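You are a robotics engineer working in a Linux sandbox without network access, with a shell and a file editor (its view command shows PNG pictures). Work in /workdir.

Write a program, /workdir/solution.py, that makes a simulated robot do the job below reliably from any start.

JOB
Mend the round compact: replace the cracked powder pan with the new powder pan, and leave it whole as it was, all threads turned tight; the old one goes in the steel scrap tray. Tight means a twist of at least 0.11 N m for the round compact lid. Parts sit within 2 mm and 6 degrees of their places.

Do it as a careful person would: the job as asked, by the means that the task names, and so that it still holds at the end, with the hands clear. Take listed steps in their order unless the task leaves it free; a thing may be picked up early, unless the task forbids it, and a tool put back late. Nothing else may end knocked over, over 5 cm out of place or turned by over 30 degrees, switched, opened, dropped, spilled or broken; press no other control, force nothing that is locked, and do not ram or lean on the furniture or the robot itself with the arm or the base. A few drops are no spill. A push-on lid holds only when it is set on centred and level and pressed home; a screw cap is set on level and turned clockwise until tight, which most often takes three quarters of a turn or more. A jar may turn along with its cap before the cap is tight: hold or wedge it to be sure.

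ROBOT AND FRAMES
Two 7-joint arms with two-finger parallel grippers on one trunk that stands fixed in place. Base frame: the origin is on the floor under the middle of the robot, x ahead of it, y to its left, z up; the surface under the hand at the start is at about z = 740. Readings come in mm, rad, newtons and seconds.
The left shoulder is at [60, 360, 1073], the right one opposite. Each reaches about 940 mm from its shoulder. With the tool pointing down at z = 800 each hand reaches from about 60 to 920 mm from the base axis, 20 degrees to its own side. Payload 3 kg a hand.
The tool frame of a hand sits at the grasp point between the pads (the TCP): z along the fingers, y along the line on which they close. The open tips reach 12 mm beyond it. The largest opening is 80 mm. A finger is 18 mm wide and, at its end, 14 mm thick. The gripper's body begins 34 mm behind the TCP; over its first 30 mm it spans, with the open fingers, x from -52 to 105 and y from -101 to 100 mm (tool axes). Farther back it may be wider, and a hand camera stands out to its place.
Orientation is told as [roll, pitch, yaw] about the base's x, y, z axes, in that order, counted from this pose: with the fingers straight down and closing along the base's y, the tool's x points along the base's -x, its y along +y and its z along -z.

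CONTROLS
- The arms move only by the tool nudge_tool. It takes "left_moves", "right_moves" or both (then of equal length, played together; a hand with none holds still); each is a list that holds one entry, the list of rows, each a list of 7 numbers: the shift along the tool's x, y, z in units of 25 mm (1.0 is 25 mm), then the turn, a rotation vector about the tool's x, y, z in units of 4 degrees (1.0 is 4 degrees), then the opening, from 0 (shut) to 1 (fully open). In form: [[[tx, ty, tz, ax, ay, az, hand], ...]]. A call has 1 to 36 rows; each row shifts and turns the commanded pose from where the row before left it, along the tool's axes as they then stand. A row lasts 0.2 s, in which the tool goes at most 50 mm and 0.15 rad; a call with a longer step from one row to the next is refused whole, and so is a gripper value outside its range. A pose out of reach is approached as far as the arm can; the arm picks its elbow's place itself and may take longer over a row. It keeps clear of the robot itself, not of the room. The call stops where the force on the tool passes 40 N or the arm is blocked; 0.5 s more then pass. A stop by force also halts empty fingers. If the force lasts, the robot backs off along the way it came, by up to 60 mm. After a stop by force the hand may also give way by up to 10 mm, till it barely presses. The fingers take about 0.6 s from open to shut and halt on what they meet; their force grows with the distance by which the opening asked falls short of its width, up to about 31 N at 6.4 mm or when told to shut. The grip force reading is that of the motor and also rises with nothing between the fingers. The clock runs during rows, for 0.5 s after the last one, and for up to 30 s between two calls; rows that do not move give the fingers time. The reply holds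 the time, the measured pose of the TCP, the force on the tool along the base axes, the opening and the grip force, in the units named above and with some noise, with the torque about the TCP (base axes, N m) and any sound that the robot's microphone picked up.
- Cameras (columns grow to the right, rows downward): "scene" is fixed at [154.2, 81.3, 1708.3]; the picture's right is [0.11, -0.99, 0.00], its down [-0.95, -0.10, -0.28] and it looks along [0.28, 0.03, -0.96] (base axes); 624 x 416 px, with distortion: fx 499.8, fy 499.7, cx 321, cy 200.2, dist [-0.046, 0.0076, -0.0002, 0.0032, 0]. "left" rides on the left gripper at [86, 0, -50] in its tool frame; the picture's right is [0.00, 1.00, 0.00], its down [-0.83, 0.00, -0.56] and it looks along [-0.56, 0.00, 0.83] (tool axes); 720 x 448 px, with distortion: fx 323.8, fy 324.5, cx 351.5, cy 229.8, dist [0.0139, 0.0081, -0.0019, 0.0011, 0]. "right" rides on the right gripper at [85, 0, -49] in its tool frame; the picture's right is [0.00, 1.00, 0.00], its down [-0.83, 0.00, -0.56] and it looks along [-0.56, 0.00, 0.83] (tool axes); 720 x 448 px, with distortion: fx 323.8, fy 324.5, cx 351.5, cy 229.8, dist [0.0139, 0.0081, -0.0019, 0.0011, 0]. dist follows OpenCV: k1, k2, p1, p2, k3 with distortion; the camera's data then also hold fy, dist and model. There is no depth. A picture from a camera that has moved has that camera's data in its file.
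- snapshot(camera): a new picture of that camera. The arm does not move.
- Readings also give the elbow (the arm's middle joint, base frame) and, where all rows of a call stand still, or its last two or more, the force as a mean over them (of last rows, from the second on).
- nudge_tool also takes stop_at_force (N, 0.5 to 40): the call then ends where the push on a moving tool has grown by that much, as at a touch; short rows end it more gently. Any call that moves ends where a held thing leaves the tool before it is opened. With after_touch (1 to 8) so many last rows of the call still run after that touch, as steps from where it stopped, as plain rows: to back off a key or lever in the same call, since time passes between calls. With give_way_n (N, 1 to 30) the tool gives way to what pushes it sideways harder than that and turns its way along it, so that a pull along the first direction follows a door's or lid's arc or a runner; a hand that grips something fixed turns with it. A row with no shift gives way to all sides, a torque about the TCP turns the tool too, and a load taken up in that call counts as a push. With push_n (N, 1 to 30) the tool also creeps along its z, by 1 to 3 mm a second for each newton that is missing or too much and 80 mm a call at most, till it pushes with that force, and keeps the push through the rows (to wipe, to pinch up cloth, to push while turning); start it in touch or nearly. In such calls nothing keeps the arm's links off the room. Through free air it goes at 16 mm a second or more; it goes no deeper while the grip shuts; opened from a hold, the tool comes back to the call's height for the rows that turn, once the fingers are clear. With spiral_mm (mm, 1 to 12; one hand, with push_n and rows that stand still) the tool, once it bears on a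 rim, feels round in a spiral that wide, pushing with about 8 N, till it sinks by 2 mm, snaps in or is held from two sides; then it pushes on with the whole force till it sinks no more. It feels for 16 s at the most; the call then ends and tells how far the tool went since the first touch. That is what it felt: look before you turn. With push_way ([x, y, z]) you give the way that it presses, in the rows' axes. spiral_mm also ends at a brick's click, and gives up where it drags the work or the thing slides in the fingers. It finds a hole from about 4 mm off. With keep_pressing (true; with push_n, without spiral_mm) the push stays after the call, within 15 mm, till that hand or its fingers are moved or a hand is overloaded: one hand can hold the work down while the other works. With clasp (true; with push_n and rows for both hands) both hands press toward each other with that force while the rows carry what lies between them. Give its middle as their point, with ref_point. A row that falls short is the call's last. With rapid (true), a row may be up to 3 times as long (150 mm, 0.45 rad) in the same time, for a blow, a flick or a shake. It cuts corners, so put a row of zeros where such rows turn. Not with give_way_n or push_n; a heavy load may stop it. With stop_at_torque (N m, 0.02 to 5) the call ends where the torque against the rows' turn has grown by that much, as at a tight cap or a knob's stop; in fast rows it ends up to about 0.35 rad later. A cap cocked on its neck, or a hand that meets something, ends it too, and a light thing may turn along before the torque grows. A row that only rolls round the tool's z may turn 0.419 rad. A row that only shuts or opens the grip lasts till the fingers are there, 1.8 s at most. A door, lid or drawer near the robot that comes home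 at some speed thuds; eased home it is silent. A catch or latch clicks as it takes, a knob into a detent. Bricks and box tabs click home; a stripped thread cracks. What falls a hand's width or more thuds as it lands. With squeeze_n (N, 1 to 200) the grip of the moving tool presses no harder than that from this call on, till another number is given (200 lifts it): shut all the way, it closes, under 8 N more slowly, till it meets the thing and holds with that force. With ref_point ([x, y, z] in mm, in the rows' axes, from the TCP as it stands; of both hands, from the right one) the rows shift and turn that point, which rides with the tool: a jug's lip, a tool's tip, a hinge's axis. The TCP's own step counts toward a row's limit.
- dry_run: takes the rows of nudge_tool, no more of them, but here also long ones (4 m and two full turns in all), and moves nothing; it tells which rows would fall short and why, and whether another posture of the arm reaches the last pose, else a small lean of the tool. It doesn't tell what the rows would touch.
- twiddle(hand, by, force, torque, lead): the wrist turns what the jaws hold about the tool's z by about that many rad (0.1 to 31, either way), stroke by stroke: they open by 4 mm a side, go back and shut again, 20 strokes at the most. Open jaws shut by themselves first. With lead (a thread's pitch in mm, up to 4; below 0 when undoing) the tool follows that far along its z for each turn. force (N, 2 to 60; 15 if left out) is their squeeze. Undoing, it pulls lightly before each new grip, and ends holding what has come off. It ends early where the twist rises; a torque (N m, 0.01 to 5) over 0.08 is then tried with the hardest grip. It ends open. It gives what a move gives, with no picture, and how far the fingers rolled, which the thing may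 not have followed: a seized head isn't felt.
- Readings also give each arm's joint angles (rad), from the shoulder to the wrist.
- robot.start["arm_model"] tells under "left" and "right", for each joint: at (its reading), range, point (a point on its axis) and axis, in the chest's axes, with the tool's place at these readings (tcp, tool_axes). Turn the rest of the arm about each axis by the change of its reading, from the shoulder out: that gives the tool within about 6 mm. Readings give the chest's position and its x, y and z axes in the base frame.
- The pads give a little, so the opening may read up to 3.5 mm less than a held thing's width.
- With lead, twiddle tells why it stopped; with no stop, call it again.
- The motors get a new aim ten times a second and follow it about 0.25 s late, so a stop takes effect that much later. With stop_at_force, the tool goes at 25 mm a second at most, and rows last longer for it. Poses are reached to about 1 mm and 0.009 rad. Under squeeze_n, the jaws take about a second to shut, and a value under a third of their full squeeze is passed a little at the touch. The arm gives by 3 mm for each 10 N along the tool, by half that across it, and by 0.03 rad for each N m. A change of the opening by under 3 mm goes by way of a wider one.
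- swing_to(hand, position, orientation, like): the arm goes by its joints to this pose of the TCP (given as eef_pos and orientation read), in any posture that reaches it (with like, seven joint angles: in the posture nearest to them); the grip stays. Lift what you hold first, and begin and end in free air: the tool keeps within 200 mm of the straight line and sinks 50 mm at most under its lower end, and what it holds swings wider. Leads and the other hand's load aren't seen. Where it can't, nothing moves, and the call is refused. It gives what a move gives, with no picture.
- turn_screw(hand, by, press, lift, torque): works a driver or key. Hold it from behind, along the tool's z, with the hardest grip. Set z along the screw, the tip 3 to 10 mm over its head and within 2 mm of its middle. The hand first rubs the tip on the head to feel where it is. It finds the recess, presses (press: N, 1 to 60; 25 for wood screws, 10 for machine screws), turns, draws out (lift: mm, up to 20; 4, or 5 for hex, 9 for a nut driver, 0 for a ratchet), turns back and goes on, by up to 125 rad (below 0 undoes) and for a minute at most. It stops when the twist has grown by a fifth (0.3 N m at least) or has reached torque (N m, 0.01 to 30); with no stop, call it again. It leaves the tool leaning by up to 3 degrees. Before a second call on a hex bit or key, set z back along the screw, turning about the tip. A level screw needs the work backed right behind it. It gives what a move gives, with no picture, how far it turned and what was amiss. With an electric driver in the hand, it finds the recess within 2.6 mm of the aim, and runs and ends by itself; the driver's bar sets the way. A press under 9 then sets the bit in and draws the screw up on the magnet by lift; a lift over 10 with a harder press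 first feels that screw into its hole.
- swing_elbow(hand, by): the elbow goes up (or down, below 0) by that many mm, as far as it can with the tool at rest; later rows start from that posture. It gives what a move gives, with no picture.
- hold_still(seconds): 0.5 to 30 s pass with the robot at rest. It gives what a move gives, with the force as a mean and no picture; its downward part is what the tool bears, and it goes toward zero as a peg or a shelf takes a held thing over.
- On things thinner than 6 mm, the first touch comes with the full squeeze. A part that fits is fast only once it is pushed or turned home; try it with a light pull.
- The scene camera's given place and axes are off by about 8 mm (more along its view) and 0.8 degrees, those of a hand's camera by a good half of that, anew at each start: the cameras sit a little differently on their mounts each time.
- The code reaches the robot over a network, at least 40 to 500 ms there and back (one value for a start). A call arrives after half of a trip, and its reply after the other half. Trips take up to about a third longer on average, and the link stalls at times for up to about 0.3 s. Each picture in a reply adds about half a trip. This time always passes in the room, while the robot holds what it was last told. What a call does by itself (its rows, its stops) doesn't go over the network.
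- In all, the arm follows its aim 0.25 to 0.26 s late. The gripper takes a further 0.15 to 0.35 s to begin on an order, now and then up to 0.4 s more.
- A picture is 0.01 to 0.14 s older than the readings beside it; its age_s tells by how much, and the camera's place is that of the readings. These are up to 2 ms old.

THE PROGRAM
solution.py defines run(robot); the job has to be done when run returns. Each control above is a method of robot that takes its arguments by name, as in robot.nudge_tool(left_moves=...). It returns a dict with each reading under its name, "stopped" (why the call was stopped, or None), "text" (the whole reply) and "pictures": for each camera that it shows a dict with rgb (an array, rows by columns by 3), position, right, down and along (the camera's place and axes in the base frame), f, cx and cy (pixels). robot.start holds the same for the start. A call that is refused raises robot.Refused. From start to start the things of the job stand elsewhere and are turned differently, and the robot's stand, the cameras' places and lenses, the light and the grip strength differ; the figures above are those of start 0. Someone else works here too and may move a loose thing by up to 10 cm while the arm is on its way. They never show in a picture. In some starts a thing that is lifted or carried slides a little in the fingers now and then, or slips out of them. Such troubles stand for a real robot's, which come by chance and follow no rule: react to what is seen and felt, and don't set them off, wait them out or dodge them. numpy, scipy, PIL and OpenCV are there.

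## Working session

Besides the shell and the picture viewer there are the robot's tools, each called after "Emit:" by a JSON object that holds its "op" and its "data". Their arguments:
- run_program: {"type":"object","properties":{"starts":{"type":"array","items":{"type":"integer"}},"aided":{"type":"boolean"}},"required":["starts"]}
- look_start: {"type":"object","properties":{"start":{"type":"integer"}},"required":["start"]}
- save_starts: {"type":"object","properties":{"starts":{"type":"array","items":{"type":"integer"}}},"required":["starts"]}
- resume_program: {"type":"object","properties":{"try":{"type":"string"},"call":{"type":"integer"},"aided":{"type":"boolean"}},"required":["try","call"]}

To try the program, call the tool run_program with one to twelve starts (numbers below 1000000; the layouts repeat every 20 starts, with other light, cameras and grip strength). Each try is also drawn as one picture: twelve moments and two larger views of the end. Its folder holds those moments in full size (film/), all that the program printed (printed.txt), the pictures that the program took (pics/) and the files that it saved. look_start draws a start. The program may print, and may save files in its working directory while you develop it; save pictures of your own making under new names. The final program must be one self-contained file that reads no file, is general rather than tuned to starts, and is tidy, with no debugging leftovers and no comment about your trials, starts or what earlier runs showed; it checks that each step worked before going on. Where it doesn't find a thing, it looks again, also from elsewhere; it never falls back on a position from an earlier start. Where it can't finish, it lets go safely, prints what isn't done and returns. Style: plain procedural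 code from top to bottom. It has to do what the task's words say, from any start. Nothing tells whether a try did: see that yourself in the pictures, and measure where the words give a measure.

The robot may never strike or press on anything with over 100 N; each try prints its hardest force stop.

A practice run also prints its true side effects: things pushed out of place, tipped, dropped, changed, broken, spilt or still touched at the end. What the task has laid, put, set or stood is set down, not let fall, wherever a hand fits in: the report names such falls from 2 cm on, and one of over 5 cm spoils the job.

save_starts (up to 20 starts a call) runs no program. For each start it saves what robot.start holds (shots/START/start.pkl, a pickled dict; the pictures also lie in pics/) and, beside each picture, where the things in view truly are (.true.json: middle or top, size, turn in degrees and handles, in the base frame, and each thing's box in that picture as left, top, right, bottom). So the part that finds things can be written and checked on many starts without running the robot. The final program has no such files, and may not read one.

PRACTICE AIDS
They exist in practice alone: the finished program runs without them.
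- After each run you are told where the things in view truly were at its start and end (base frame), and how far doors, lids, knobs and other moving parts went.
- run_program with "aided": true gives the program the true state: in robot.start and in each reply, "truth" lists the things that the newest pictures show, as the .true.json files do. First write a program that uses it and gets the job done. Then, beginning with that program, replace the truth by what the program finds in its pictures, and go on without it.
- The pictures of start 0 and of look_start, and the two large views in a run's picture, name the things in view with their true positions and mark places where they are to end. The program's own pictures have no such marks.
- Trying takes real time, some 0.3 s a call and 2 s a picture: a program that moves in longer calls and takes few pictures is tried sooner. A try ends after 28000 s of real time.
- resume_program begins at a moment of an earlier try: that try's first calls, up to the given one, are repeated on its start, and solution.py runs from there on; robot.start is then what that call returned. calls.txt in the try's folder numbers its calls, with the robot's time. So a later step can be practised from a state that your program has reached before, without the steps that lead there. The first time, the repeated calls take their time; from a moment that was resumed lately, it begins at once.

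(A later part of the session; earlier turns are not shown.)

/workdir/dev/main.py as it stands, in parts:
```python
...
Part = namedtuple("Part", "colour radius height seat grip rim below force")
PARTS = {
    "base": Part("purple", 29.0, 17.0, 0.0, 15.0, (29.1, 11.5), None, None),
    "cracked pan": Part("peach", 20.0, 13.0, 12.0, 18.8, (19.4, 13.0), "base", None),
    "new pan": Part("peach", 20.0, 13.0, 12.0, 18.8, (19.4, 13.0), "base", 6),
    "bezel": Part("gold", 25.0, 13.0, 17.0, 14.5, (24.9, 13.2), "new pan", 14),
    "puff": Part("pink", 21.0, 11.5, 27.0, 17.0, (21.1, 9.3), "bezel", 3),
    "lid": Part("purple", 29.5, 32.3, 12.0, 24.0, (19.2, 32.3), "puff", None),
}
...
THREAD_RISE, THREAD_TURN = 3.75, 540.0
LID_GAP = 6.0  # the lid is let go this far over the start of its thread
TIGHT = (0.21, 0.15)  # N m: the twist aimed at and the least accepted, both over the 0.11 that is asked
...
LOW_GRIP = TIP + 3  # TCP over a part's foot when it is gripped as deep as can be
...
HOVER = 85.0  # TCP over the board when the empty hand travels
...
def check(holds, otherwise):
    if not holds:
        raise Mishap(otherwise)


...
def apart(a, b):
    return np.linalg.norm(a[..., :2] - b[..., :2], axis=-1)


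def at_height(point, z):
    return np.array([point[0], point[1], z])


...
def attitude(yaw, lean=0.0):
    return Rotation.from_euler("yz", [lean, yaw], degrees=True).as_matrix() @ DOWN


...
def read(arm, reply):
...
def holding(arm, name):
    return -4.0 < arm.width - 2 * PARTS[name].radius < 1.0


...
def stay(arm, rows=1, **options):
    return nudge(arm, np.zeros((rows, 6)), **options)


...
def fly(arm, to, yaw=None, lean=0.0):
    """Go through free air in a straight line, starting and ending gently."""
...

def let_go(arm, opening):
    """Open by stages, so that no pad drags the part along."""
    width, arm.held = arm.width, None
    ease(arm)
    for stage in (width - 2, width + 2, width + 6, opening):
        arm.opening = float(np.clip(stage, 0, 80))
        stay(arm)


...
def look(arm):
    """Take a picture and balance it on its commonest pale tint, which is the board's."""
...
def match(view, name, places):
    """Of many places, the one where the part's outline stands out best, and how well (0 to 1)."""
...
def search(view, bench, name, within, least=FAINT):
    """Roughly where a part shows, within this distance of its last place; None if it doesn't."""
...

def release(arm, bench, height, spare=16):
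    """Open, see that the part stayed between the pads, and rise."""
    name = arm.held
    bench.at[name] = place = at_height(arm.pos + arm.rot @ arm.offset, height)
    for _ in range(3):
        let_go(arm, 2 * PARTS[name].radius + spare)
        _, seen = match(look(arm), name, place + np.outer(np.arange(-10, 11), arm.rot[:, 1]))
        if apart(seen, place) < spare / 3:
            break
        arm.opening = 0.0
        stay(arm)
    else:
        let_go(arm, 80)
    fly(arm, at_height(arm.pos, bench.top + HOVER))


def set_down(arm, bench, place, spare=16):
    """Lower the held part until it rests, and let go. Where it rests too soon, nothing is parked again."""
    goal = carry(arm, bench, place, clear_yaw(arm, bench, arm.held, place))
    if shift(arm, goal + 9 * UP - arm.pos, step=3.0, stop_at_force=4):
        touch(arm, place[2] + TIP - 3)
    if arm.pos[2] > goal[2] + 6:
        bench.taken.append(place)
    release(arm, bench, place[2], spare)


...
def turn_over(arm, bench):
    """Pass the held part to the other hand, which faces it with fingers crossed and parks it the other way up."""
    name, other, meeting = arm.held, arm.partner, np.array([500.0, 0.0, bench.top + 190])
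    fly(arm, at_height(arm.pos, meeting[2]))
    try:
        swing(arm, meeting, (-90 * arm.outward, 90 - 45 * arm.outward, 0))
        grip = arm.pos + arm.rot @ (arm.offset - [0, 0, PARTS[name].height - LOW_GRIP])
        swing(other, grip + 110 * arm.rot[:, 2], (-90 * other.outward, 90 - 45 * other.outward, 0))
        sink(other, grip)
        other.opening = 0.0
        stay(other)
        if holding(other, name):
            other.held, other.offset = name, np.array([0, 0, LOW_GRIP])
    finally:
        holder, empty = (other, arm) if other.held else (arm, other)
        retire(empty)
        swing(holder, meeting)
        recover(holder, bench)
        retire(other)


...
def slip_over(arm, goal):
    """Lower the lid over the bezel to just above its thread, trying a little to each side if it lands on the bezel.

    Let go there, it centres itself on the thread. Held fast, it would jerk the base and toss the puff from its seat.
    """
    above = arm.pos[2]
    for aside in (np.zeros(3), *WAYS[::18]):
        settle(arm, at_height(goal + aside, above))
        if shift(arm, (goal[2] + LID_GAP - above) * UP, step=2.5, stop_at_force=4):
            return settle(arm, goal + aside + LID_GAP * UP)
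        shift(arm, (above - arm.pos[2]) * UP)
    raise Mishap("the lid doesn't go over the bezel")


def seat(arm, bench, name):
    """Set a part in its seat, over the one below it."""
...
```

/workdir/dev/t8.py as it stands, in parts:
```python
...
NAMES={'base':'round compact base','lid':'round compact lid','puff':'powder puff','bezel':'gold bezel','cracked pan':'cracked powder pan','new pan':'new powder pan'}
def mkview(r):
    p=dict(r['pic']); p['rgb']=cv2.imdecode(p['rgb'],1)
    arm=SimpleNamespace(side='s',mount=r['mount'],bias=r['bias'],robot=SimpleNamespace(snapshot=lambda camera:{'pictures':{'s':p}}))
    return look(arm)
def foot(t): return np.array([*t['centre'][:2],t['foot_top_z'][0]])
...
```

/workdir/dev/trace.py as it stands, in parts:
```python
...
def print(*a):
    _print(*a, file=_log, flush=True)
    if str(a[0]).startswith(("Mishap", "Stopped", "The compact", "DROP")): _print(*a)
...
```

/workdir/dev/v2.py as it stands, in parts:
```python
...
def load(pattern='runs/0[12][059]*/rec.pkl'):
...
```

```bash
cd /workdir && for r in 03[0-9] 04[0-5] 053; do echo $r releases $(cat runs/${r}_*/trace.txt 2>/dev/null | grep -c "release>look") recloses $(cat runs/${r}_*/trace.txt 2>/dev/null | grep -c "release>stay"); done; grep -B7 -H "release>stay" runs/0[34][0-5]_*/trace.txt runs/03[6-9]_*/trace.txt 2>/dev/null | grep "truth\|release>stay" | cut -c1-200 | head -40
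```

```text
03[0-9] releases 614 recloses 3
04[0-5] releases 445 recloses 39
053 releases 9 recloses 0
runs/040_start140/trace.txt-      truth round compact lid [455.0, 60.0, 781.0] tilt 90
runs/040_start140/trace.txt:   944 take_off>turn_over>recover>park>set_down>release>stay 1692.6 [455.8, 60.1, 776.7] 0 F [-0.4, 0.1, 0.2] T 0.02 w 57.1 19.7
runs/040_start140/trace.txt:   950 take_off>turn_over>recover>park>set_down>release>stay 1699.9 [455.8, 60.1, 776.7] 0 F [0.4, 0.3, 0.1] T -0.01 w 57.2 20.0
runs/040_start140/trace.txt-      truth round compact lid [458.0, 59.0, 781.0] tilt 90
runs/040_start140/trace.txt:   1046 take_off>turn_over>recover>park>set_down>release>stay 1879.8 [459.3, 59.4, 775.5] 0 F [0.0, 0.3, 0.6] T 0.0 w 57.1 19.8
runs/040_start140/trace.txt:   1052 take_off>turn_over>recover>park>set_down>release>stay 1886.9 [459.3, 59.4, 775.5] 0 F [0.4, -0.1, -0.4] T -0.01 w 57.2 20.1
runs/040_start140/trace.txt:   1090 take_off>park>set_down>release>stay 1942.4 [458.7, 58.9, 775.8] 0 F [0.7, 0.4, 0.5] T -0.02 w 57.2 19.8
runs/040_start140/trace.txt-      truth round compact lid [453.0, 61.0, 781.0] tilt 90
runs/040_start140/trace.txt:   1216 take_off>turn_over>recover>park>set_down>release>stay 2187.6 [457.9, 61.0, 776.3] 0 F [-0.3, 0.7, 1.3] T -0.02 w 57.4 19.0
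runs/040_start140/trace.txt-      truth round compact lid [459.0, 61.0, 781.0] tilt 90
runs/040_start140/trace.txt:   1364 take_off>turn_over>recover>park>set_down>release>stay 2477.1 [458.1, 60.5, 775.6] 0 F [-0.4, 0.7, 0.2] T 0.01 w 57.0 20.0
runs/040_start140/trace.txt:   1370 take_off>turn_over>recover>park>set_down>release>stay 2484.4 [458.1, 60.5, 775.6] 0 F [-0.2, 0.4, -0.1] T -0.02 w 57.0 20.1
runs/040_start140/trace.txt:   1376 take_off>turn_over>recover>park>set_down>release>stay 2491.6 [458.1, 60.5, 775.6] 0 F [-0.4, -0.2, 0.2] T -0.03 w 56.9 20.0
runs/040_start140/trace.txt-      truth round compact lid [455.0, 60.0, 781.0] tilt 90
runs/040_start140/trace.txt:   1427 take_off>turn_over>recover>park>set_down>release>stay 2585.5 [456.8, 60.6, 775.5] 0 F [1.4, 0.0, 0.0] T 0.0 w 57.3 20.0
runs/040_start140/trace.txt-      truth round compact lid [453.0, 57.0, 781.0] tilt 90
runs/040_start140/trace.txt:   1505 take_off>park>set_down>release>stay 2720.3 [456.9, 57.6, 775.3] 0 F [0.2, 0.1, 0.0] T -0.01 w 56.9 20.1
runs/040_start140/trace.txt:   1511 take_off>park>set_down>release>stay 2728.0 [456.9, 57.7, 775.3] 0 F [0.1, 0.1, 0.2] T 0.01 w 57.2 19.8
runs/040_start140/trace.txt:   1517 take_off>park>set_down>release>stay 2735.1 [457.0, 57.7, 775.3] 0 F [0.0, 0.2, -1.2] T -0.04 w 57.3 21.0
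runs/040_start140/trace.txt-      truth round compact lid [459.0, 58.0, 781.0] tilt 90
runs/040_start140/trace.txt:   1638 take_off>turn_over>recover>park>set_down>release>stay 2980.9 [457.1, 58.6, 775.7] 0 F [0.3, 0.8, 0.7] T 0.02 w 57.1 20.0
runs/040_start140/trace.txt-      truth round compact lid [455.0, 58.0, 781.0] tilt 90
runs/040_start140/trace.txt:   1690 take_off>turn_over>recover>park>set_down>release>stay 3073.2 [458.4, 58.8, 775.6] 0 F [-0.9, -0.2, 0.3] T -0.03 w 57.2 19.7
runs/040_start140/trace.txt-      truth round compact lid [456.0, 60.0, 781.0] tilt 90
runs/040_start140/trace.txt:   1757 take_off>turn_over>recover>park>set_down>release>stay 3198.9 [456.4, 59.1, 776.2] 0 F [0.7, 0.4, 0.4] T 0.01 w 57.3 20.0
runs/040_start140/trace.txt:   1763 take_off>turn_over>recover>park>set_down>release>stay 3205.9 [456.6, 58.8, 776.1] 0 F [-0.2, 0.2, 0.1] T 0.02 w 57.2 20.3
runs/040_start140/trace.txt-      truth round compact lid [454.0, 59.0, 781.0] tilt 90
runs/040_start140/trace.txt:   1812 take_off>turn_over>recover>park>set_down>release>stay 3295.6 [456.2, 59.0, 775.3] 0 F [-0.4, 0.0, 0.8] T 0.0 w 57.3 20.1
runs/040_start140/trace.txt-      truth round compact lid [454.0, 60.0, 781.0] tilt 90
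runs/040_start140/trace.txt:   1904 take_off>turn_over>recover>park>set_down>release>stay 3468.2 [456.7, 60.7, 775.8] 0 F [-0.1, 0.2, 0.5] T 0.02 w 56.8 19.7
runs/040_start140/trace.txt-      truth round compact lid [456.0, 58.0, 781.0] tilt 90
runs/040_start140/trace.txt:   2056 take_off>turn_over>recover>park>set_down>release>stay 3757.7 [459.2, 58.3, 775.6] 0 F [0.3, 0.4, -0.1] T 0.0 w 57.1 20.3
runs/040_start140/trace.txt:   2062 take_off>turn_over>recover>park>set_down>release>stay 3764.9 [459.2, 58.3, 775.6] 0 F [-0.4, 0.8, -0.3] T 0.01 w 56.9 20.1
runs/040_start140/trace.txt:   2068 take_off>turn_over>recover>park>set_down>release>stay 3772.0 [459.2, 58.3, 775.6] 0 F [0.3, 0.2, -0.5] T 0.01 w 57.2 20.2
runs/040_start140/trace.txt:   2137 take_off>park>set_down>release>stay 3901.8 [457.6, 60.3, 775.6] 0 F [-0.4, 0.7, -1.0] T -0.01 w 57.0 20.5
runs/040_start140/trace.txt:   2176 take_off>turn_over>recover>park>set_down>release>stay 3982.2 [457.4, 59.9, 776.0] 0 F [-0.3, 0.0, 0.3] T -0.02 w 57.1 20.2
runs/041_start143/trace.txt-      truth gold bezel [459.0, 23.0, 776.0] tilt 0
runs/041_start143/trace.txt-      truth round compact lid [372.0, -25.0, 768.0] tilt 0
runs/041_start143/trace.txt:   71 take_off>park>set_down>release>stay 159.2 [371.4, -32.9, 775.7] 0 F [-0.3, 0.7, 0.0] T 0.0 w 57.6 32.3
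runs/041_start144/trace.txt-      truth powder puff [476.0, -45.0, 757.0] tilt 0
```

```bash
cd /workdir && cat dev/t17.py | head -40
```

```text
from t8 import *
tot=collections.defaultdict(list)
for f in sorted(sum((glob.glob(g) for g in sys.argv[1:]),[])):
    R=pickle.load(open(f,'rb')); D=collections.defaultdict(list)
    for r in R:
        T=r['truth']
        if not r['mount'].any() or not r['tag'].endswith('find>look') or not all(NAMES[k] in T for k in ('base','bezel','puff','lid')): continue
        b,z,p,l=(foot(T[NAMES[k]]) for k in ('base','bezel','puff','lid'))
        if apart(b,r['pos']+r['rot'][:,0]*55)>8 or apart(b,l)<40 or apart(b,z)>2 or T[NAMES['puff']]['tilt']: continue
        v=mkview(r); withp=apart(p,b)<4; true=(b+z)/2
        key=('P' if withp else '-')+('L' if r['held']=='lid' else '-')
        for n,zz in (('puff',779),('bezel',769),('base',752)):
            if n=='puff' and not withp: continue
            e=fit(v,n,at_height(true,zz+0.1))
            if e is not None: D[n+key[0]].append((r['rot'].T@(e-true))[:2]); tot[n+key].append(D[n+key[0]][-1])
    print(f[5:17],*['%s n%d %s±%s'%(k,len(x),np.mean(x,0).round(1),np.std(x,0).max().round(1)) for k,x in sorted(D.items())])
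for k,x in sorted(tot.items()): print(k,len(x),np.mean(x,0).round(2),np.std(x,0).round(2),np.percentile(np.linalg.norm(x,axis=1),[50,90,100]).round(1))
```

```bash
cd /workdir/dev && cat t8.py | head -30; cat ../runs/051_start2006/pics/323_left.json
```

```text
import sys,pickle,glob,collections,time
sys.path.insert(0,'dev')
from main import *
NAMES={'base':'round compact base','lid':'round compact lid','puff':'powder puff','bezel':'gold bezel','cracked pan':'cracked powder pan','new pan':'new powder pan'}
def mkview(r):
    p=dict(r['pic']); p['rgb']=cv2.imdecode(p['rgb'],1)
    arm=SimpleNamespace(side='s',mount=r['mount'],bias=r['bias'],robot=SimpleNamespace(snapshot=lambda camera:{'pictures':{'s':p}}))
    return look(arm)
def foot(t): return np.array([*t['centre'][:2],t['foot_top_z'][0]])
def mkbench(r):
    T=r['truth']; b=SimpleNamespace(top=752.1,board=(np.array([500.,0,0]),0,(400,450)))
    t=T['steel scrap tray']; b.tray=(np.array(t['centre']),t['yaw'],TRAY_HALF)
    b.at={k:foot(T[v]) for k,v in NAMES.items() if v in T}
    return b
if __name__=='__main__':
  D=collections.defaultdict(list)
  for f in sorted(glob.glob(sys.argv[1])):
    R=pickle.load(open(f,'rb')); tr=open(f.replace('rec.pkl','trace.txt')).read().split('\n')
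    for li,l in enumerate(tr):
        if 'look_down>look picture' not in l and 'find>look picture' not in l: continue
        if li+1>=len(tr) or 'note' not in tr[li+1]: continue
        i=int(l.split()[-1]); name=tr[li+1].split('note ')[1].split(' [')[0]; r=R[i]
        if not r['mount'].any() or NAMES[name] not in r['truth']: continue
        v=mkview(r); b=mkbench(r); t=r['truth'][NAMES[name]]; tp=foot(t)
        if apart(tp,r['pos'])>70: continue
        g=search(v,b,name,12)
        sc=-1 if g is None else match(v,name,g[None])[0]
        fr=None if g is None else fit(v,name,g,3)
        p=measure(v,b,name,g)
        g2=search(v,b,name,140)
{"position": [418.5, -61.9, 849.3], "right": [-0.2549, 0.967, 0.0048], "down": [0.8012, 0.2085, 0.5609], "along": [0.5413, 0.1468, -0.8279], "f": 323.8, "cx": 351.5, "cy": 229.8, "fy": 324.5, "dist": [0.0139, 0.0081, -0.0019, 0.0011, 0], "model": "radial", "age_s": 0.028}
```

```bash
cd /workdir && cat > dev/t20.py <<'E'
from t8 import *
D=collections.defaultdict(list)
for f in sorted(sum((glob.glob(g) for g in sys.argv[1:]),[])):
    for r in pickle.load(open(f,'rb')):
        if not r['tag'].endswith('release>look') or not r['mount'].any(): continue
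        T=r['truth']; c=[(apart(np.array(T[v]['centre']),r['pos'])-T[v]['centre'][2]/20,k) for k,v in NAMES.items() if v in T and k!='base' and apart(np.array(T[v]['centre']),r['pos'])<12]
        if not c: continue
        top=max(c,key=lambda e:T[NAMES[e[1]]]['foot_top_z'][1])[1]; t=T[NAMES[top]]
        if t['tilt']>15: continue
        v=mkview(r); seat='seat>' in r['tag']
        z=752.1+((PARTS[top].seat+(3.75 if top=='lid' else 0)) if seat else 4 if 'scrap' in r['tag'] else 0)
        place=at_height(r['pos']+r['rot'][:,0]*(r['rot'][:,0]@(foot(t)-r['pos'])),z)
        true=r['rot'][:,1]@(foot(t)-place)
        s,seen=match(v,top,place+np.outer(np.arange(-10,11),r['rot'][:,1]))
        D[top,seat].append((round(true,1),round(r['rot'][:,1]@(seen-place)),round(float(s),2),f[5:17]))
for k,x in sorted(D.items()):
    e=np.array([a[1]-a[0] for a in x])
    print(k,len(x),'err',e.mean().round(1),e.std().round(1),abs(e).max().round(1),'minscore',min(a[2] for a in x),[a for a in x if abs(a[0])>2.5 or abs(a[1])>2][:12])
E
python3 dev/t20.py 'runs/04[1-5]_*/rec.pkl' 'runs/050_*/rec.pkl' 'runs/03[5-9]_*/rec.pkl' 2>&1 | sed 's/np.float64//g'
cat > dev/t21.py <<'E'
from t8 import *
import json
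p=json.load(open('runs/051_start2006/pics/323_left.json')); p['rgb']=cv2.imread('runs/051_start2006/pics/323_left.png')[...,::-1]
for k in ('position','right','down','along'): p[k]=np.array(p[k])
arm=SimpleNamespace(side='s',mount=np.zeros(6),bias=np.zeros(3),robot=SimpleNamespace(snapshot=lambda camera:{'pictures':{'s':p}}))
v=look(arm); rot=attitude(15); pos=p['position']-rot@[86,0,-50]; print(pos)
for dz in (0,6):
  pl=at_height(pos,767.8+dz); print(dz,[(y,round(float(match(v,'lid',(pl+y*rot[:,1])[None])[0]),2)) for y in range(-10,11)])
E
python3 dev/t21.py
```

```text
('bezel', False) 60 err -0.2 0.7 2.5 minscore 0.66 []
('bezel', True) 46 err 0.0 1.1 2.4 minscore 0.68 []
('cracked pan', False) 50 err -0.5 0.6 1.7 minscore 0.27 []
('lid', False) 169 err -0.1 1.0 2.7 minscore 0.13 [((0.5), 3, 0.32, '035_start151'), ((-8.2), -9, 0.18, '038_start141'), ((-8.1), -9, 0.23, '038_start141'), ((8.1), 7, 0.27, '041_start143'), ((-0.3), -3, 0.19, '044_start113'), ((2.7), 3, 0.4, '044_start157')]
('lid', True) 46 err 0.1 0.8 1.8 minscore 0.08 [((6.3), 8, 0.26, '050_start102'), ((6.5), 7, 0.27, '050_start112'), ((7.2), 9, 0.23, '050_start115')]
('new pan', False) 18 err -0.1 0.8 1.8 minscore 0.94 []
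('new pan', True) 48 err 0.0 0.8 2.3 minscore 0.95 []
('puff', False) 66 err 0.1 0.8 2.3 minscore 0.56 []
('puff', True) 52 err -0.0 0.9 2.2 minscore 0.45 []
[501.56962106 -39.64156212 799.3       ]
0 [(-10, 0.17), (-9, 0.18), (-8, 0.18), (-7, 0.18), (-6, 0.15), (-5, 0.14), (-4, 0.07), (-3, 0.06), (-2, 0.06), (-1, 0.05), (0, 0.03), (1, -0.0), (2, -0.02), (3, -0.02), (4, -0.02), (5, -0.03), (6, 0.0), (7, 0.01), (8, 0.01), (9, 0.02), (10, 0.05)]
6 [(-10, 0.01), (-9, 0.01), (-8, -0.02), (-7, -0.01), (-6, 0.02), (-5, 0.01), (-4, -0.03), (-3, -0.02), (-2, -0.04), (-1, -0.03), (0, -0.04), (1, -0.04), (2, -0.06), (3, -0.04), (4, -0.02), (5, 0.03), (6, 0.05), (7, 0.03), (8, 0.02), (9, 0.02), (10, 0.0)]
```

```bash
cd /workdir && python3 - <<'E'
s=open('dev/main.py').read()
s=s.replace('"lid": Part("purple", 29.5, 32.3, 12.0, 24.0,','"lid": Part("purple", 29.5, 32.3, 12.0, 34.0,')
s=s.replace('LID_GAP = 6.0  #','LID_GAP = 9.0  #')
old=s[s.index('def release('):s.index('def set_down(')]
new='''def release(arm, bench, height, spare=16):
    """Open, see that the part stayed midway between the pads, rise, and feel that it didn't come along."""
    name, opening = arm.held, 2 * PARTS[arm.held].radius + spare
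    bench.at[name] = place = at_height(arm.pos + arm.rot @ arm.offset, height)
    for _ in range(3):
        let_go(arm, opening)
        _, seen = match(look(arm), name, place + np.outer(np.arange(-10, 11), arm.rot[:, 1]))
        if apart(seen, place) < 3.5:
            break
        grasp(arm, name)
    else:
        let_go(arm, 80)
    fly(arm, at_height(arm.pos, bench.top + HOVER))
    check(not grasp(arm, name), f"the {name} clings to a finger")
    arm.opening = opening
    stay(arm)


'''
s=s.replace(old,new)
s=s.replace('''def let_go(arm, opening):''','''def grasp(arm, name):
    """Shut the fingers; True if they hold this part."""
    arm.opening = 0.0
    stay(arm, squeeze_n=200)
    arm.held = name if holding(arm, name) else None
    return bool(arm.held)


def let_go(arm, opening):''')
s=s.replace('''        other.opening = 0.0
        stay(other)
        if holding(other, name):
            other.held, other.offset = name, np.array([0, 0, LOW_GRIP])
''','''        other.offset = np.array([0, 0, LOW_GRIP])
        grasp(other, name)
''')
s=s.replace('''    Let go there, it centres itself on the thread. Held fast, it would jerk the base and toss the puff from its seat.
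''','''    Let go there from its shallow grip, it is out of the fingers when it centres itself on the thread.
    Held fast, it would jerk the base instead and toss the puff from its seat.
''')
open('dev/main.py','w').write(s)
E
diff dev/main_v7.py dev/main.py; cat dev/main.py dev/trace.py > solution.py; python3 -m py_compile solution.py
```

```text
25c25
<     "lid": Part("purple", 29.5, 32.3, 12.0, 24.0, (19.2, 32.3), "puff", None),
---
>     "lid": Part("purple", 29.5, 32.3, 12.0, 34.0, (19.2, 32.3), "puff", None),
32c32
< LID_GAP = 6.0  # the lid is let go this far over the start of its thread
---
> LID_GAP = 9.0  # the lid is let go this far over the start of its thread
187,188c187,196
< def let_go(arm, opening, at_once=False):
<     """Open so that no pad drags the part along: by stages, or at once from a slack grip."""
---
> def grasp(arm, name):
>     """Shut the fingers; True if they hold this part."""
>     arm.opening = 0.0
>     stay(arm, squeeze_n=200)
>     arm.held = name if holding(arm, name) else None
>     return bool(arm.held)
> 
> 
> def let_go(arm, opening):
>     """Open by stages, so that no pad drags the part along."""
191,193c199
<     if at_once:
<         stay(arm, 5, squeeze_n=1.5)
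<     for stage in (opening,) if at_once else (width - 2, width + 2, width + 6, opening):
---
>     for stage in (width - 2, width + 2, width + 6, opening):
196,197d201
<     if at_once:
<         stay(arm, squeeze_n=200)
606,608c610,612
< def release(arm, bench, height, spare=16, at_once=False):
<     """Open, see that the part stayed between the pads, and rise."""
<     name = arm.held
---
> def release(arm, bench, height, spare=16):
>     """Open, see that the part stayed midway between the pads, rise, and feel that it didn't come along."""
>     name, opening = arm.held, 2 * PARTS[arm.held].radius + spare
611c615
<         let_go(arm, 2 * PARTS[name].radius + spare, at_once)
---
>         let_go(arm, opening)
613c617
<         if apart(seen, place) < spare / 2 - 1:
---
>         if apart(seen, place) < 3.5:
615,616c619
<         arm.opening = 0.0
<         stay(arm)
---
>         grasp(arm, name)
619a623,625
>     check(not grasp(arm, name), f"the {name} clings to a finger")
>     arm.opening = opening
>     stay(arm)
666,669c672,673
<         other.opening = 0.0
<         stay(other)
<         if holding(other, name):
<             other.held, other.offset = name, np.array([0, 0, LOW_GRIP])
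---
>         other.offset = np.array([0, 0, LOW_GRIP])
>         grasp(other, name)
786c790,791
<     Let go there, it centres itself on the thread. Held fast, it would jerk the base and toss the puff from its seat.
---
>     Let go there from its shallow grip, it is out of the fingers when it centres itself on the thread.
>     Held fast, it would jerk the base instead and toss the puff from its seat.
814c819
<     release(arm, bench, height, at_once=name == "lid")
---
>     release(arm, bench, height)
```

Emit:
{"op": "run_program", "data": {"starts": [2006,101,103,104,105,109,110,111,141,143,115,112], "aided": true}}

```text
start 2006: the program ran to its end; ended at 626 s after 334 calls; force stops 0; side effects: none; picture: runs/054_start2006/film.png
truly, at the start (base frame, mm): round compact base middle [502.0, -39.0, 760.0], turned -124.0 degrees; new powder pan middle [352.0, 35.0, 758.0], turned -12.0 degrees; round compact lid middle [502.0, -39.0, 780.0], turned -124.0 degrees; scrap tray top [498.0, 179.0, 756.0], turned -88.0 degrees; steel scrap tray middle [498.0, 179.0, 759.0], turned -88.0 degrees; black sock tray middle [585.0, -475.0, 757.0], turned -90.0 degrees; compact leaflet middle [758.0, -24.0, 873.0], turned -89.0 degrees
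truly, at the end (base frame, mm): round compact base middle [514.0, -46.0, 760.0], turned -127.0 degrees; round compact lid middle [514.0, -46.0, 780.0], turned -68.0 degrees; cracked powder pan middle [499.0, 182.0, 762.0], turned -166.0 degrees; scrap tray top [499.0, 179.0, 756.0], turned -88.0 degrees; steel scrap tray middle [499.0, 179.0, 759.0], turned -88.0 degrees; repairs work board middle [433.0, 12.0, 746.0], turned -88.0 degrees; compact leaflet middle [758.0, -24.0, 873.0], turned -89.0 degrees; black sock tray middle [585.0, -475.0, 757.0], turned -90.0 degrees; pink face cloth middle [356.0, -715.0, 761.0]; white guest towel middle [546.0, -700.0, 757.0]
The compact is mended and the cracked pan is in the scrap tray.

start 101: the program ran to its end; ended at 651 s after 349 calls; force stops 0; side effects: none; picture: runs/054_start101/film.png
truly, at the start (base frame, mm): round compact base middle [378.0, -9.0, 760.0], turned -121.0 degrees; new powder pan middle [391.0, -160.0, 758.0], turned 150.0 degrees; round compact lid middle [378.0, -9.0, 780.0], turned -121.0 degrees; scrap tray top [497.0, 64.0, 756.0], turned -172.0 degrees; black sock tray middle [585.0, -425.0, 757.0], turned -90.0 degrees; steel scrap tray middle [497.0, 64.0, 759.0], turned -172.0 degrees; repairs work board middle [445.0, 40.0, 746.0], turned -90.0 degrees; compact leaflet middle [742.0, -33.0, 873.0], turned -89.0 degrees
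truly, at the end (base frame, mm): round compact base middle [385.0, -3.0, 760.0], turned -124.0 degrees; new powder pan middle [385.0, -4.0, 770.0], turned -154.0 degrees; powder puff middle [385.0, -4.0, 785.0], turned -124.0 degrees; gold bezel middle [385.0, -3.0, 776.0], turned -109.0 degrees; round compact lid middle [385.0, -3.0, 780.0], turned -70.0 degrees; cracked powder pan middle [498.0, 63.0, 762.0], turned -148.0 degrees; scrap tray top [497.0, 64.0, 756.0], turned -173.0 degrees; steel scrap tray middle [497.0, 64.0, 759.0], turned -173.0 degrees; repairs work board middle [445.0, 40.0, 746.0], turned -90.0 degrees; compact leaflet middle [742.0, -33.0, 873.0], turned -89.0 degrees
The compact is mended and the cracked pan is in the scrap tray.

start 103: the program ran to its end; ended at 700 s after 344 calls; force stops 0; side effects: none; picture: runs/054_start103/film.png
truly, at the start (base frame, mm): round compact base middle [456.0, 24.0, 760.0], turned -50.0 degrees; new powder pan middle [309.0, -133.0, 758.0], turned 121.0 degrees; round compact lid middle [456.0, 24.0, 780.0], turned -50.0 degrees; scrap tray top [435.0, 159.0, 756.0], turned 145.0 degrees; steel scrap tray middle [435.0, 159.0, 759.0], turned 145.0 degrees; repairs work board middle [431.0, 74.0, 746.0], turned -94.0 degrees; compact leaflet middle [774.0, -17.0, 873.0], turned -77.0 degrees
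truly, at the end (base frame, mm): round compact base middle [464.0, 21.0, 760.0], turned -52.0 degrees; round compact lid middle [464.0, 21.0, 780.0], turned 30.0 degrees; cracked powder pan middle [435.0, 157.0, 762.0], turned -16.0 degrees; scrap tray top [435.0, 159.0, 756.0], turned 145.0 degrees; steel scrap tray middle [435.0, 159.0, 759.0], turned 145.0 degrees; repairs work board middle [432.0, 74.0, 746.0], turned -94.0 degrees; compact leaflet middle [774.0, -17.0, 873.0], turned -77.0 degrees; black sock tray middle [585.0, -475.0, 757.0], turned -90.0 degrees; pink face cloth middle [356.0, -715.0, 761.0]; white guest towel middle [546.0, -700.0, 757.0]
The compact is mended and the cracked pan is in the scrap tray.

start 104: the program ran to its end; ended at 545 s after 334 calls; force stops 0; side effects: none; picture: runs/054_start104/film.png
truly, at the start (base frame, mm): round compact base middle [570.0, -99.0, 760.0], turned -112.0 degrees; new powder pan middle [653.0, -89.0, 758.0], turned -99.0 degrees; round compact lid middle [570.0, -99.0, 780.0], turned -112.0 degrees; scrap tray top [662.0, 136.0, 756.0], turned -94.0 degrees; steel scrap tray middle [662.0, 136.0, 759.0], turned -94.0 degrees; repairs work board middle [581.0, -24.0, 746.0], turned -94.0 degrees
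truly, at the end (base frame, mm): round compact base middle [580.0, -108.0, 760.0], turned -114.0 degrees; round compact lid middle [580.0, -108.0, 780.0], turned -64.0 degrees; cracked powder pan middle [663.0, 137.0, 762.0], turned -152.0 degrees; scrap tray top [662.0, 135.0, 756.0], turned -94.0 degrees; steel scrap tray middle [662.0, 135.0, 759.0], turned -94.0 degrees; repairs work board middle [581.0, -25.0, 746.0], turned -94.0 degrees; compact leaflet middle [933.0, 17.0, 873.0], turned -92.0 degrees; pink face cloth middle [506.0, -765.0, 761.0]
The compact is mended and the cracked pan is in the scrap tray.

start 105: the program ran to its end; ended at 642 s after 349 calls; force stops 0; side effects: none; picture: runs/054_start105/film.png
truly, at the start (base frame, mm): round compact base middle [486.0, 24.0, 760.0], turned -60.0 degrees; new powder pan middle [521.0, -107.0, 758.0], turned 100.0 degrees; round compact lid middle [486.0, 24.0, 780.0], turned -60.0 degrees; scrap tray top [502.0, 152.0, 756.0], turned -22.0 degrees; steel scrap tray middle [502.0, 152.0, 759.0], turned -22.0 degrees; repairs work board middle [523.0, 80.0, 746.0], turned -92.0 degrees; black sock tray middle [685.0, -375.0, 757.0], turned -90.0 degrees; compact leaflet middle [868.0, 188.0, 873.0], turned -90.0 degrees
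truly, at the end (base frame, mm): round compact base middle [493.0, 16.0, 760.0], turned -62.0 degrees; round compact lid middle [493.0, 16.0, 780.0], turned -10.0 degrees; cracked powder pan middle [501.0, 152.0, 762.0], turned -27.0 degrees; scrap tray top [502.0, 152.0, 756.0], turned -22.0 degrees; steel scrap tray middle [502.0, 152.0, 759.0], turned -22.0 degrees; repairs work board middle [524.0, 80.0, 746.0], turned -92.0 degrees; pink face cloth middle [456.0, -615.0, 761.0]; compact leaflet middle [868.0, 188.0, 873.0], turned -90.0 degrees; white guest towel middle [646.0, -600.0, 757.0]
The compact is mended and the cracked pan is in the scrap tray.

start 109: the program ran to its end; ended at 739 s after 376 calls; force stops 0; side effects: none; picture: runs/054_start109/film.png
truly, at the start (base frame, mm): round compact base middle [459.0, -77.0, 760.0], turned -42.0 degrees; new powder pan middle [380.0, -64.0, 758.0], turned 177.0 degrees; round compact lid middle [459.0, -77.0, 780.0], turned -42.0 degrees; steel scrap tray middle [423.0, 57.0, 759.0], turned -54.0 degrees; repairs work board middle [477.0, -22.0, 746.0], turned -89.0 degrees; black sock tray middle [635.0, -475.0, 757.0], turned -90.0 degrees; compact leaflet middle [826.0, 33.0, 873.0], turned -71.0 degrees
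truly, at the end (base frame, mm): round compact base middle [467.0, -68.0, 760.0], turned -45.0 degrees; new powder pan middle [467.0, -68.0, 770.0], turned 172.0 degrees; powder puff middle [466.0, -68.0, 785.0], turned -44.0 degrees; gold bezel middle [467.0, -68.0, 776.0], turned -45.0 degrees; round compact lid middle [467.0, -68.0, 780.0], turned 7.0 degrees; cracked powder pan middle [422.0, 59.0, 762.0], turned -54.0 degrees; scrap tray top [423.0, 57.0, 756.0], turned -54.0 degrees; steel scrap tray middle [423.0, 57.0, 759.0], turned -54.0 degrees; repairs work board middle [477.0, -22.0, 746.0], turned -89.0 degrees; compact leaflet middle [826.0, 33.0, 873.0], turned -71.0 degrees
The compact is mended and the cracked pan is in the scrap tray.

start 110: the program ran to its end; ended at 644 s after 330 calls; force stops 0; side effects: none; picture: runs/054_start110/film.png
truly, at the start (base frame, mm): round compact base middle [350.0, -7.0, 760.0], turned -105.0 degrees; new powder pan middle [444.0, -18.0, 758.0], turned 178.0 degrees; round compact lid middle [350.0, -7.0, 780.0], turned -105.0 degrees; scrap tray top [510.0, 201.0, 756.0], turned -93.0 degrees; steel scrap tray middle [510.0, 201.0, 759.0], turned -93.0 degrees; black sock tray middle [585.0, -475.0, 757.0], turned -90.0 degrees; repairs work board middle [432.0, 39.0, 746.0], turned -93.0 degrees; compact leaflet middle [771.0, 80.0, 873.0], turned -93.0 degrees
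truly, at the end (base frame, mm): round compact base middle [357.0, -17.0, 760.0], turned -107.0 degrees; round compact lid middle [357.0, -17.0, 780.0], turned -55.0 degrees; cracked powder pan middle [510.0, 205.0, 762.0], turned -145.0 degrees; scrap tray top [510.0, 200.0, 756.0], turned -93.0 degrees; steel scrap tray middle [510.0, 200.0, 759.0], turned -93.0 degrees; repairs work board middle [432.0, 39.0, 746.0], turned -93.0 degrees; compact leaflet middle [771.0, 80.0, 873.0], turned -93.0 degrees; black sock tray middle [585.0, -475.0, 757.0], turned -90.0 degrees; pink face cloth middle [356.0, -715.0, 761.0]; white guest towel middle [546.0, -700.0, 757.0]
The compact is mended and the cracked pan is in the scrap tray.

start 111: the program ran to its end; ended at 825 s after 430 calls; force stops 0; side effects: none; picture: runs/054_start111/film.png
truly, at the start (base frame, mm): round compact base middle [390.0, -23.0, 760.0], turned -58.0 degrees; new powder pan middle [564.0, -66.0, 758.0], turned -140.0 degrees; round compact lid middle [390.0, -23.0, 780.0], turned -58.0 degrees; scrap tray top [558.0, 101.0, 756.0], turned -90.0 degrees; steel scrap tray middle [558.0, 101.0, 759.0], turned -90.0 degrees; repairs work board middle [487.0, -63.0, 746.0], turned -90.0 degrees; compact leaflet middle [835.0, -20.0, 873.0], turned -76.0 degrees
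truly, at the end (base frame, mm): round compact base middle [396.0, -31.0, 760.0], turned -63.0 degrees; round compact lid middle [396.0, -31.0, 780.0], turned -7.0 degrees; cracked powder pan middle [560.0, 104.0, 762.0], turned -101.0 degrees; scrap tray top [558.0, 101.0, 756.0], turned -90.0 degrees; steel scrap tray middle [558.0, 101.0, 759.0], turned -90.0 degrees; repairs work board middle [487.0, -64.0, 746.0], turned -90.0 degrees; compact leaflet middle [835.0, -20.0, 873.0], turned -76.0 degrees; black sock tray middle [635.0, -525.0, 757.0], turned -90.0 degrees; pink face cloth middle [406.0, -765.0, 761.0]
Mishap: the fingers closed to 0 mm, which isn't the puff.
The compact is mended and the cracked pan is in the scrap tray.

start 141: the program ran to its end; ended at 581 s after 327 calls; force stops 0; side effects: none; picture: runs/054_start141/film.png
truly, at the start (base frame, mm): round compact base middle [378.0, -9.0, 760.0], turned -121.0 degrees; new powder pan middle [391.0, -160.0, 758.0], turned 150.0 degrees; round compact lid middle [378.0, -9.0, 780.0], turned -121.0 degrees; scrap tray top [497.0, 64.0, 756.0], turned -172.0 degrees; compact leaflet middle [742.0, -32.0, 873.0], turned -89.0 degrees; black sock tray middle [585.0, -425.0, 757.0], turned -90.0 degrees; steel scrap tray middle [497.0, 64.0, 759.0], turned -172.0 degrees; repairs work board middle [445.0, 40.0, 746.0], turned -90.0 degrees
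truly, at the end (base frame, mm): round compact base middle [384.0, -2.0, 760.0], turned -125.0 degrees; new powder pan middle [383.0, -2.0, 770.0], turned -172.0 degrees; powder puff middle [384.0, -2.0, 785.0], turned -124.0 degrees; gold bezel middle [384.0, -2.0, 776.0], turned -110.0 degrees; round compact lid middle [384.0, -2.0, 780.0], turned -71.0 degrees; cracked powder pan middle [497.0, 62.0, 762.0], turned -148.0 degrees; scrap tray top [497.0, 64.0, 756.0], turned -172.0 degrees; steel scrap tray middle [497.0, 64.0, 759.0], turned -172.0 degrees; repairs work board middle [445.0, 40.0, 746.0], turned -90.0 degrees; compact leaflet middle [742.0, -32.0, 873.0], turned -89.0 degrees
The compact is mended and the cracked pan is in the scrap tray.

start 143: the program ran to its end; ended at 640 s after 336 calls; force stops 0; side effects: none; picture: runs/054_start143/film.png
truly, at the start (base frame, mm): round compact base middle [456.0, 24.0, 760.0], turned -50.0 degrees; new powder pan middle [309.0, -133.0, 758.0], turned 121.0 degrees; round compact lid middle [456.0, 24.0, 780.0], turned -50.0 degrees; scrap tray top [435.0, 159.0, 756.0], turned 144.0 degrees; steel scrap tray middle [435.0, 159.0, 759.0], turned 144.0 degrees; compact leaflet middle [774.0, -18.0, 873.0], turned -77.0 degrees; repairs work board middle [431.0, 74.0, 746.0], turned -94.0 degrees; black sock tray middle [585.0, -475.0, 757.0], turned -90.0 degrees
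truly, at the end (base frame, mm): round compact base middle [465.0, 15.0, 760.0], turned -52.0 degrees; round compact lid middle [465.0, 15.0, 780.0], turned 7.0 degrees; cracked powder pan middle [432.0, 160.0, 762.0], turned -46.0 degrees; scrap tray top [435.0, 158.0, 756.0], turned 144.0 degrees; steel scrap tray middle [435.0, 158.0, 759.0], turned 144.0 degrees; repairs work board middle [432.0, 73.0, 746.0], turned -94.0 degrees; compact leaflet middle [774.0, -18.0, 873.0], turned -77.0 degrees; black sock tray middle [585.0, -475.0, 757.0], turned -90.0 degrees; pink face cloth middle [356.0, -715.0, 761.0]; white guest towel middle [546.0, -700.0, 757.0]
The compact is mended and the cracked pan is in the scrap tray.

start 115: the program ran to its end; ended at 585 s after 371 calls; force stops 0; side effects: none; picture: runs/054_start115/film.png
truly, at the start (base frame, mm): round compact base middle [474.0, 72.0, 760.0], turned -121.0 degrees; new powder pan middle [482.0, -42.0, 758.0], turned -42.0 degrees; round compact lid middle [474.0, 72.0, 780.0], turned -121.0 degrees; scrap tray top [496.0, 215.0, 756.0], turned -116.0 degrees; steel scrap tray middle [496.0, 215.0, 759.0], turned -116.0 degrees; repairs work board middle [474.0, 131.0, 746.0], turned -89.0 degrees; compact leaflet middle [820.0, 145.0, 873.0], turned -83.0 degrees
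truly, at the end (base frame, mm): round compact base middle [487.0, 63.0, 760.0], turned -124.0 degrees; round compact lid middle [487.0, 63.0, 780.0], turned -99.0 degrees; cracked powder pan middle [495.0, 212.0, 762.0], turned -103.0 degrees; scrap tray top [496.0, 214.0, 756.0], turned -116.0 degrees; steel scrap tray middle [496.0, 214.0, 759.0], turned -116.0 degrees; repairs work board middle [474.0, 131.0, 746.0], turned -89.0 degrees; compact leaflet middle [820.0, 145.0, 873.0], turned -83.0 degrees; pink face cloth middle [406.0, -615.0, 761.0]; white guest towel middle [596.0, -600.0, 757.0]; black sock tray middle [635.0, -375.0, 757.0], turned -90.0 degrees
The compact is mended and the cracked pan is in the scrap tray.

start 112: the program ran to its end; ended at 554 s after 339 calls; force stops 0; side effects: none; picture: runs/054_start112/film.png
truly, at the start (base frame, mm): round compact base middle [361.0, 5.0, 760.0], turned -53.0 degrees; new powder pan middle [404.0, -149.0, 758.0], turned -136.0 degrees; round compact lid middle [361.0, 5.0, 780.0], turned -53.0 degrees; scrap tray top [501.0, 124.0, 756.0], turned -17.0 degrees; black sock tray middle [635.0, -375.0, 757.0], turned -90.0 degrees; steel scrap tray middle [501.0, 124.0, 759.0], turned -17.0 degrees; compact leaflet middle [829.0, 103.0, 873.0], turned -105.0 degrees; repairs work board middle [478.0, 44.0, 746.0], turned -91.0 degrees
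truly, at the end (base frame, mm): round compact base middle [365.0, -2.0, 760.0], turned -54.0 degrees; round compact lid middle [365.0, -2.0, 780.0], turned -1.0 degrees; cracked powder pan middle [501.0, 126.0, 762.0], turned -18.0 degrees; scrap tray top [501.0, 124.0, 756.0], turned -17.0 degrees; steel scrap tray middle [501.0, 124.0, 759.0], turned -17.0 degrees; repairs work board middle [479.0, 44.0, 746.0], turned -91.0 degrees; compact leaflet middle [829.0, 103.0, 873.0], turned -105.0 degrees; pink face cloth middle [406.0, -615.0, 761.0]; white guest towel middle [596.0, -600.0, 757.0]; black sock tray middle [635.0, -375.0, 757.0], turned -90.0 degrees
The compact is mended and the cracked pan is in the scrap tray.
```

```bash
cd /workdir; grep -H "^END" runs/054_*/trace.txt | cut -c10-; for f in runs/054_*/trace.txt; do echo $f $(grep -c "release>grasp" $f) $(grep -c "release>look" $f) $(grep -c "press_home>touch" $f) $(grep -c "slip_over>shift" $f) $(grep "close>roll" $f | tail -1 | cut -c1-330); done; python3 dev/t20.py 'runs/054_*/rec.pkl' | sed 's/np.float64//g'
```

```text
start101/trace.txt:END pan [0, -1] z770 t0 y-30 bezel [0, 0] z776 t0 y15 puff [0, -1] z785 t0 y0 lid [0, 0] z780 t0 y54
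start103/trace.txt:END pan [0, 0] z770 t0 y153 bezel [0, 0] z776 t0 y15 puff [0, 0] z785 t0 y0 lid [0, 0] z780 t0 y82
start104/trace.txt:END pan [0, 0] z770 t0 y11 bezel [0, 0] z776 t0 y1 puff [0, 0] z785 t0 y1 lid [0, 0] z780 t0 y50
start105/trace.txt:END pan [0, 0] z770 t0 y171 bezel [0, 0] z776 t0 y0 puff [0, 0] z785 t0 y0 lid [0, 0] z780 t0 y52
start109/trace.txt:END pan [0, 0] z770 t0 y-143 bezel [0, 0] z776 t0 y0 puff [-1, 0] z785 t0 y1 lid [0, 0] z780 t0 y52
start110/trace.txt:END pan [0, 0] z770 t0 y-67 bezel [0, 0] z776 t0 y-15 puff [-1, 0] z785 t0 y0 lid [0, 0] z780 t0 y52
start111/trace.txt:END pan [0, 0] z770 t0 y-112 bezel [0, 0] z776 t0 y16 puff [0, 1] z785 t0 y2 lid [0, 0] z780 t0 y56
start112/trace.txt:END pan [0, 0] z770 t0 y-88 bezel [0, 0] z776 t0 y1 puff [1, 0] z785 t0 y-1 lid [0, 0] z780 t0 y53
start115/trace.txt:END pan [0, -1] z770 t0 y76 bezel [0, 0] z776 t0 y-16 puff [0, -1] z785 t0 y2 lid [0, 0] z780 t0 y25
start141/trace.txt:END pan [-1, 0] z770 t0 y-47 bezel [0, 0] z776 t0 y15 puff [0, 0] z785 t0 y1 lid [0, 0] z780 t0 y54
start143/trace.txt:END pan [0, 0] z770 t0 y152 bezel [0, 0] z776 t0 y2 puff [0, 0] z785 t0 y0 lid [0, 0] z780 t0 y59
start2006/trace.txt:END pan [0, 0] z770 t0 y109 bezel [0, 0] z776 t0 y-14 puff [0, 0] z785 t0 y1 lid [0, 0] z780 t0 y59
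runs/054_start101/trace.txt 8 8 3 1 340 close>roll 632.3 [385.2, -3.7, 808.5] 118 F [1.0, 0.6, 1.9] T 0.04 w 26.4 0.0 stopped in row 14 (right hand): the torque grew by the amount asked; the commanded pose is now the measured on
runs/054_start103/trace.txt 8 8 3 1 335 close>roll 683.9 [464.1, 20.4, 808.4] -67 F [0.9, 1.3, 3.0] T 0.01 w 26.5 0.0 stopped in row 14 (left hand): the torque grew by the amount asked; the commanded pose is now the measured one
runs/054_start104/trace.txt 8 8 3 1 325 close>roll 532.2 [580.7, -109.2, 808.5] -64 F [-0.9, 0.1, 2.7] T 0.02 w 25.6 0.1 stopped in row 14 (left hand): the torque grew by the amount asked; the commanded pose is now the measured one
runs/054_start105/trace.txt 8 8 3 1 340 close>roll 625.8 [492.6, 16.2, 808.4] -59 F [-1.1, 0.6, 3.3] T 0.05 w 25.4 0.0 stopped in row 12 (left hand): the torque grew by the amount asked; the commanded pose is now the measured one
runs/054_start109/trace.txt 8 8 3 1 367 close>roll 720.5 [466.3, -69.1, 808.5] 108 F [-1.5, 0.1, 3.5] T 0.02 w 26.7 1.0 stopped in row 13 (right hand): the torque grew by the amount asked; the commanded pose is now the measured on
runs/054_start110/trace.txt 8 8 3 1 321 close>roll 627.0 [356.6, -18.6, 808.4] -80 F [-1.5, 0.0, 4.1] T 0.05 w 26.1 0.9 stopped in row 14 (left hand): the torque grew by the amount asked; the commanded pose is now the measured one
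runs/054_start111/trace.txt 8 8 3 1 411 close>roll 782.4 [395.4, -31.5, 808.4] -76 F [-0.1, 0.4, 3.0] T 0.04 w 25.8 0.1 stopped in row 15 (left hand): the torque grew by the amount asked; the commanded pose is now the measured one
runs/054_start112/trace.txt 8 8 3 1 330 close>roll 539.8 [365.1, -2.4, 808.5] -76 F [-1.1, -0.2, 3.1] T 0.02 w 26.5 0.7 stopped in row 12 (left hand): the torque grew by the amount asked; the commanded pose is now the measured one
runs/054_start115/trace.txt 8 8 3 1 362 close>roll 570.9 [485.4, 61.5, 808.3] -53 F [-1.8, 0.2, 2.8] T 0.03 w 26.0 0.1 stopped in row 13 (left hand): the torque grew by the amount asked; the commanded pose is now the measured one
runs/054_start141/trace.txt 8 8 3 1 318 close>roll 564.8 [383.4, -2.6, 808.2] 120 F [0.5, -0.3, 2.5] T 0.02 w 25.3 0.0 stopped in row 15 (right hand): the torque grew by the amount asked; the commanded pose is now the measured on
runs/054_start143/trace.txt 8 8 3 1 327 close>roll 625.7 [463.6, 14.0, 808.4] -67 F [-2.3, 1.6, 4.4] T -0.01 w 25.7 0.1 stopped in row 14 (left hand): the torque grew by the amount asked; the commanded pose is now the measured one
runs/054_start2006/trace.txt 8 8 3 1 325 close>roll 611.1 [512.4, -47.0, 808.2] -66 F [-0.5, 1.0, 1.9] T 0.04 w 25.5 0.4 stopped in row 14 (left hand): the torque grew by the amount asked; the commanded pose is now the measured one
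('bezel', False) 12 err -0.2 0.6 1.3 minscore 0.69 []
('bezel', True) 12 err -0.1 0.7 1.3 minscore 0.58 []
('cracked pan', False) 12 err -0.3 0.5 1.4 minscore 0.94 []
('lid', False) 12 err -0.6 0.6 1.4 minscore 0.4 []
('lid', True) 12 err -0.2 0.5 1.0 minscore 0.49 []
('new pan', True) 12 err -0.6 1.0 2.0 minscore 0.99 []
('puff', False) 12 err -0.1 0.8 1.6 minscore 0.6 []
('puff', True) 12 err -0.1 1.1 2.1 minscore 0.4 []
```

```bash
cd /workdir && grep -H "in hand" runs/0[345]*_*/trace.txt | python3 -c "
import sys,re,collections
n=collections.Counter()
for l in sys.stdin:
    m=re.search(r'in hand (.*?) \[(.*?)\] tilt (\d+)',l); v=[float(x) for x in m[2].split()]
    n[m[1]]+=1
    if (max(map(abs,v))>=3 or int(m[3])>1) and int(m[3])<60: print(l.strip()[5:].replace('/trace.txt:     ',''))
print(n)
" | tail -40; grep -h "slipped" runs/0[345]*_*/printed.txt | sort | uniq -c
```

```text
030_start15 in hand puff [-0.  0. -1.] tilt 4
030_start18 in hand puff [ 2. -0. -2.] tilt 5
030_start19 in hand bezel [ 1. -0.  0.] tilt 2
030_start4 in hand puff [-0.  0.  0.] tilt 2
031_start25 in hand new pan [-0.  0.  5.] tilt 0
031_start25 in hand lid [0. 0. 3.] tilt 0
033_start100 in hand puff [ 0. -1. -0.] tilt 2
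033_start110 in hand puff [-0. -0. -2.] tilt 4
033_start111 in hand puff [-0. -0. -2.] tilt 3
034_start118 in hand puff [-0.  0. -0.] tilt 2
035_start151 in hand lid [0. 0. 7.] tilt 1
038_start142 in hand puff [ 1. -0. -1.] tilt 3
038_start148 in hand new pan [-1.  0.  0.] tilt 20
041_start143 in hand new pan [ 0.  0. -1.] tilt 2
041_start149 in hand puff [-0. -0. -1.] tilt 2
041_start152 in hand puff [-1.  0. -0.] tilt 2
041_start158 in hand puff [ 0. -0. -1.] tilt 3
042_start154 in hand new pan [-2. -0.  0.] tilt 20
042_start154 in hand new pan [-2. -0. -0.] tilt 20
042_start154 in hand new pan [-2. -0. -0.] tilt 20
042_start154 in hand new pan [-2.  0. -1.] tilt 20
042_start154 in hand new pan [-2. -0.  0.] tilt 20
042_start154 in hand new pan [-3.  0. -0.] tilt 20
042_start154 in hand new pan [-2. -0. -0.] tilt 20
042_start154 in hand new pan [-3.  0. -1.] tilt 20
042_start154 in hand new pan [-2.  0. -1.] tilt 20
042_start154 in hand new pan [-3.  0. -0.] tilt 20
042_start154 in hand new pan [-2.  1. -0.] tilt 20
042_start154 in hand new pan [-3. -0. -0.] tilt 20
042_start154 in hand new pan [-4.  0.  2.] tilt 18
042_start154 in hand new pan [-4. -0.  1.] tilt 18
042_start154 in hand new pan [-2.  0. -0.] tilt 20
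042_start154 in hand new pan [-2. -0. -0.] tilt 20
042_start154 in hand new pan [-2.  0.  0.] tilt 20
042_start154 in hand new pan [-2. -0.  0.] tilt 20
042_start154 in hand new pan [-3.  0. -0.] tilt 20
044_start114 in hand puff [ 0. -0. -1.] tilt 5
045_start108 in hand puff [ 0. -1. -1.] tilt 2
054_start101 in hand puff [-0. -0. -1.] tilt 3
Counter({'lid': 600, 'new pan': 148, 'puff': 127, 'bezel': 112})
     44 Mishap: the bezel slipped in the fingers or out of them.
     23 Mishap: the cracked pan slipped in the fingers or out of them.
     54 Mishap: the lid slipped in the fingers or out of them.
     33 Mishap: the new pan slipped in the fingers or out of them.
     33 Mishap: the puff slipped in the fingers or out of them.
      2 Stopped: the lid slipped in the fingers or out of them. Not done: screw the lid tight.
      2 Stopped: the lid slipped in the fingers or out of them. Not done: take off the lid, take out the puff, take off the bezel, put the cracked pan in the tray, put in the new pan, snap on the bezel, put in the puff, screw the lid tight.
```

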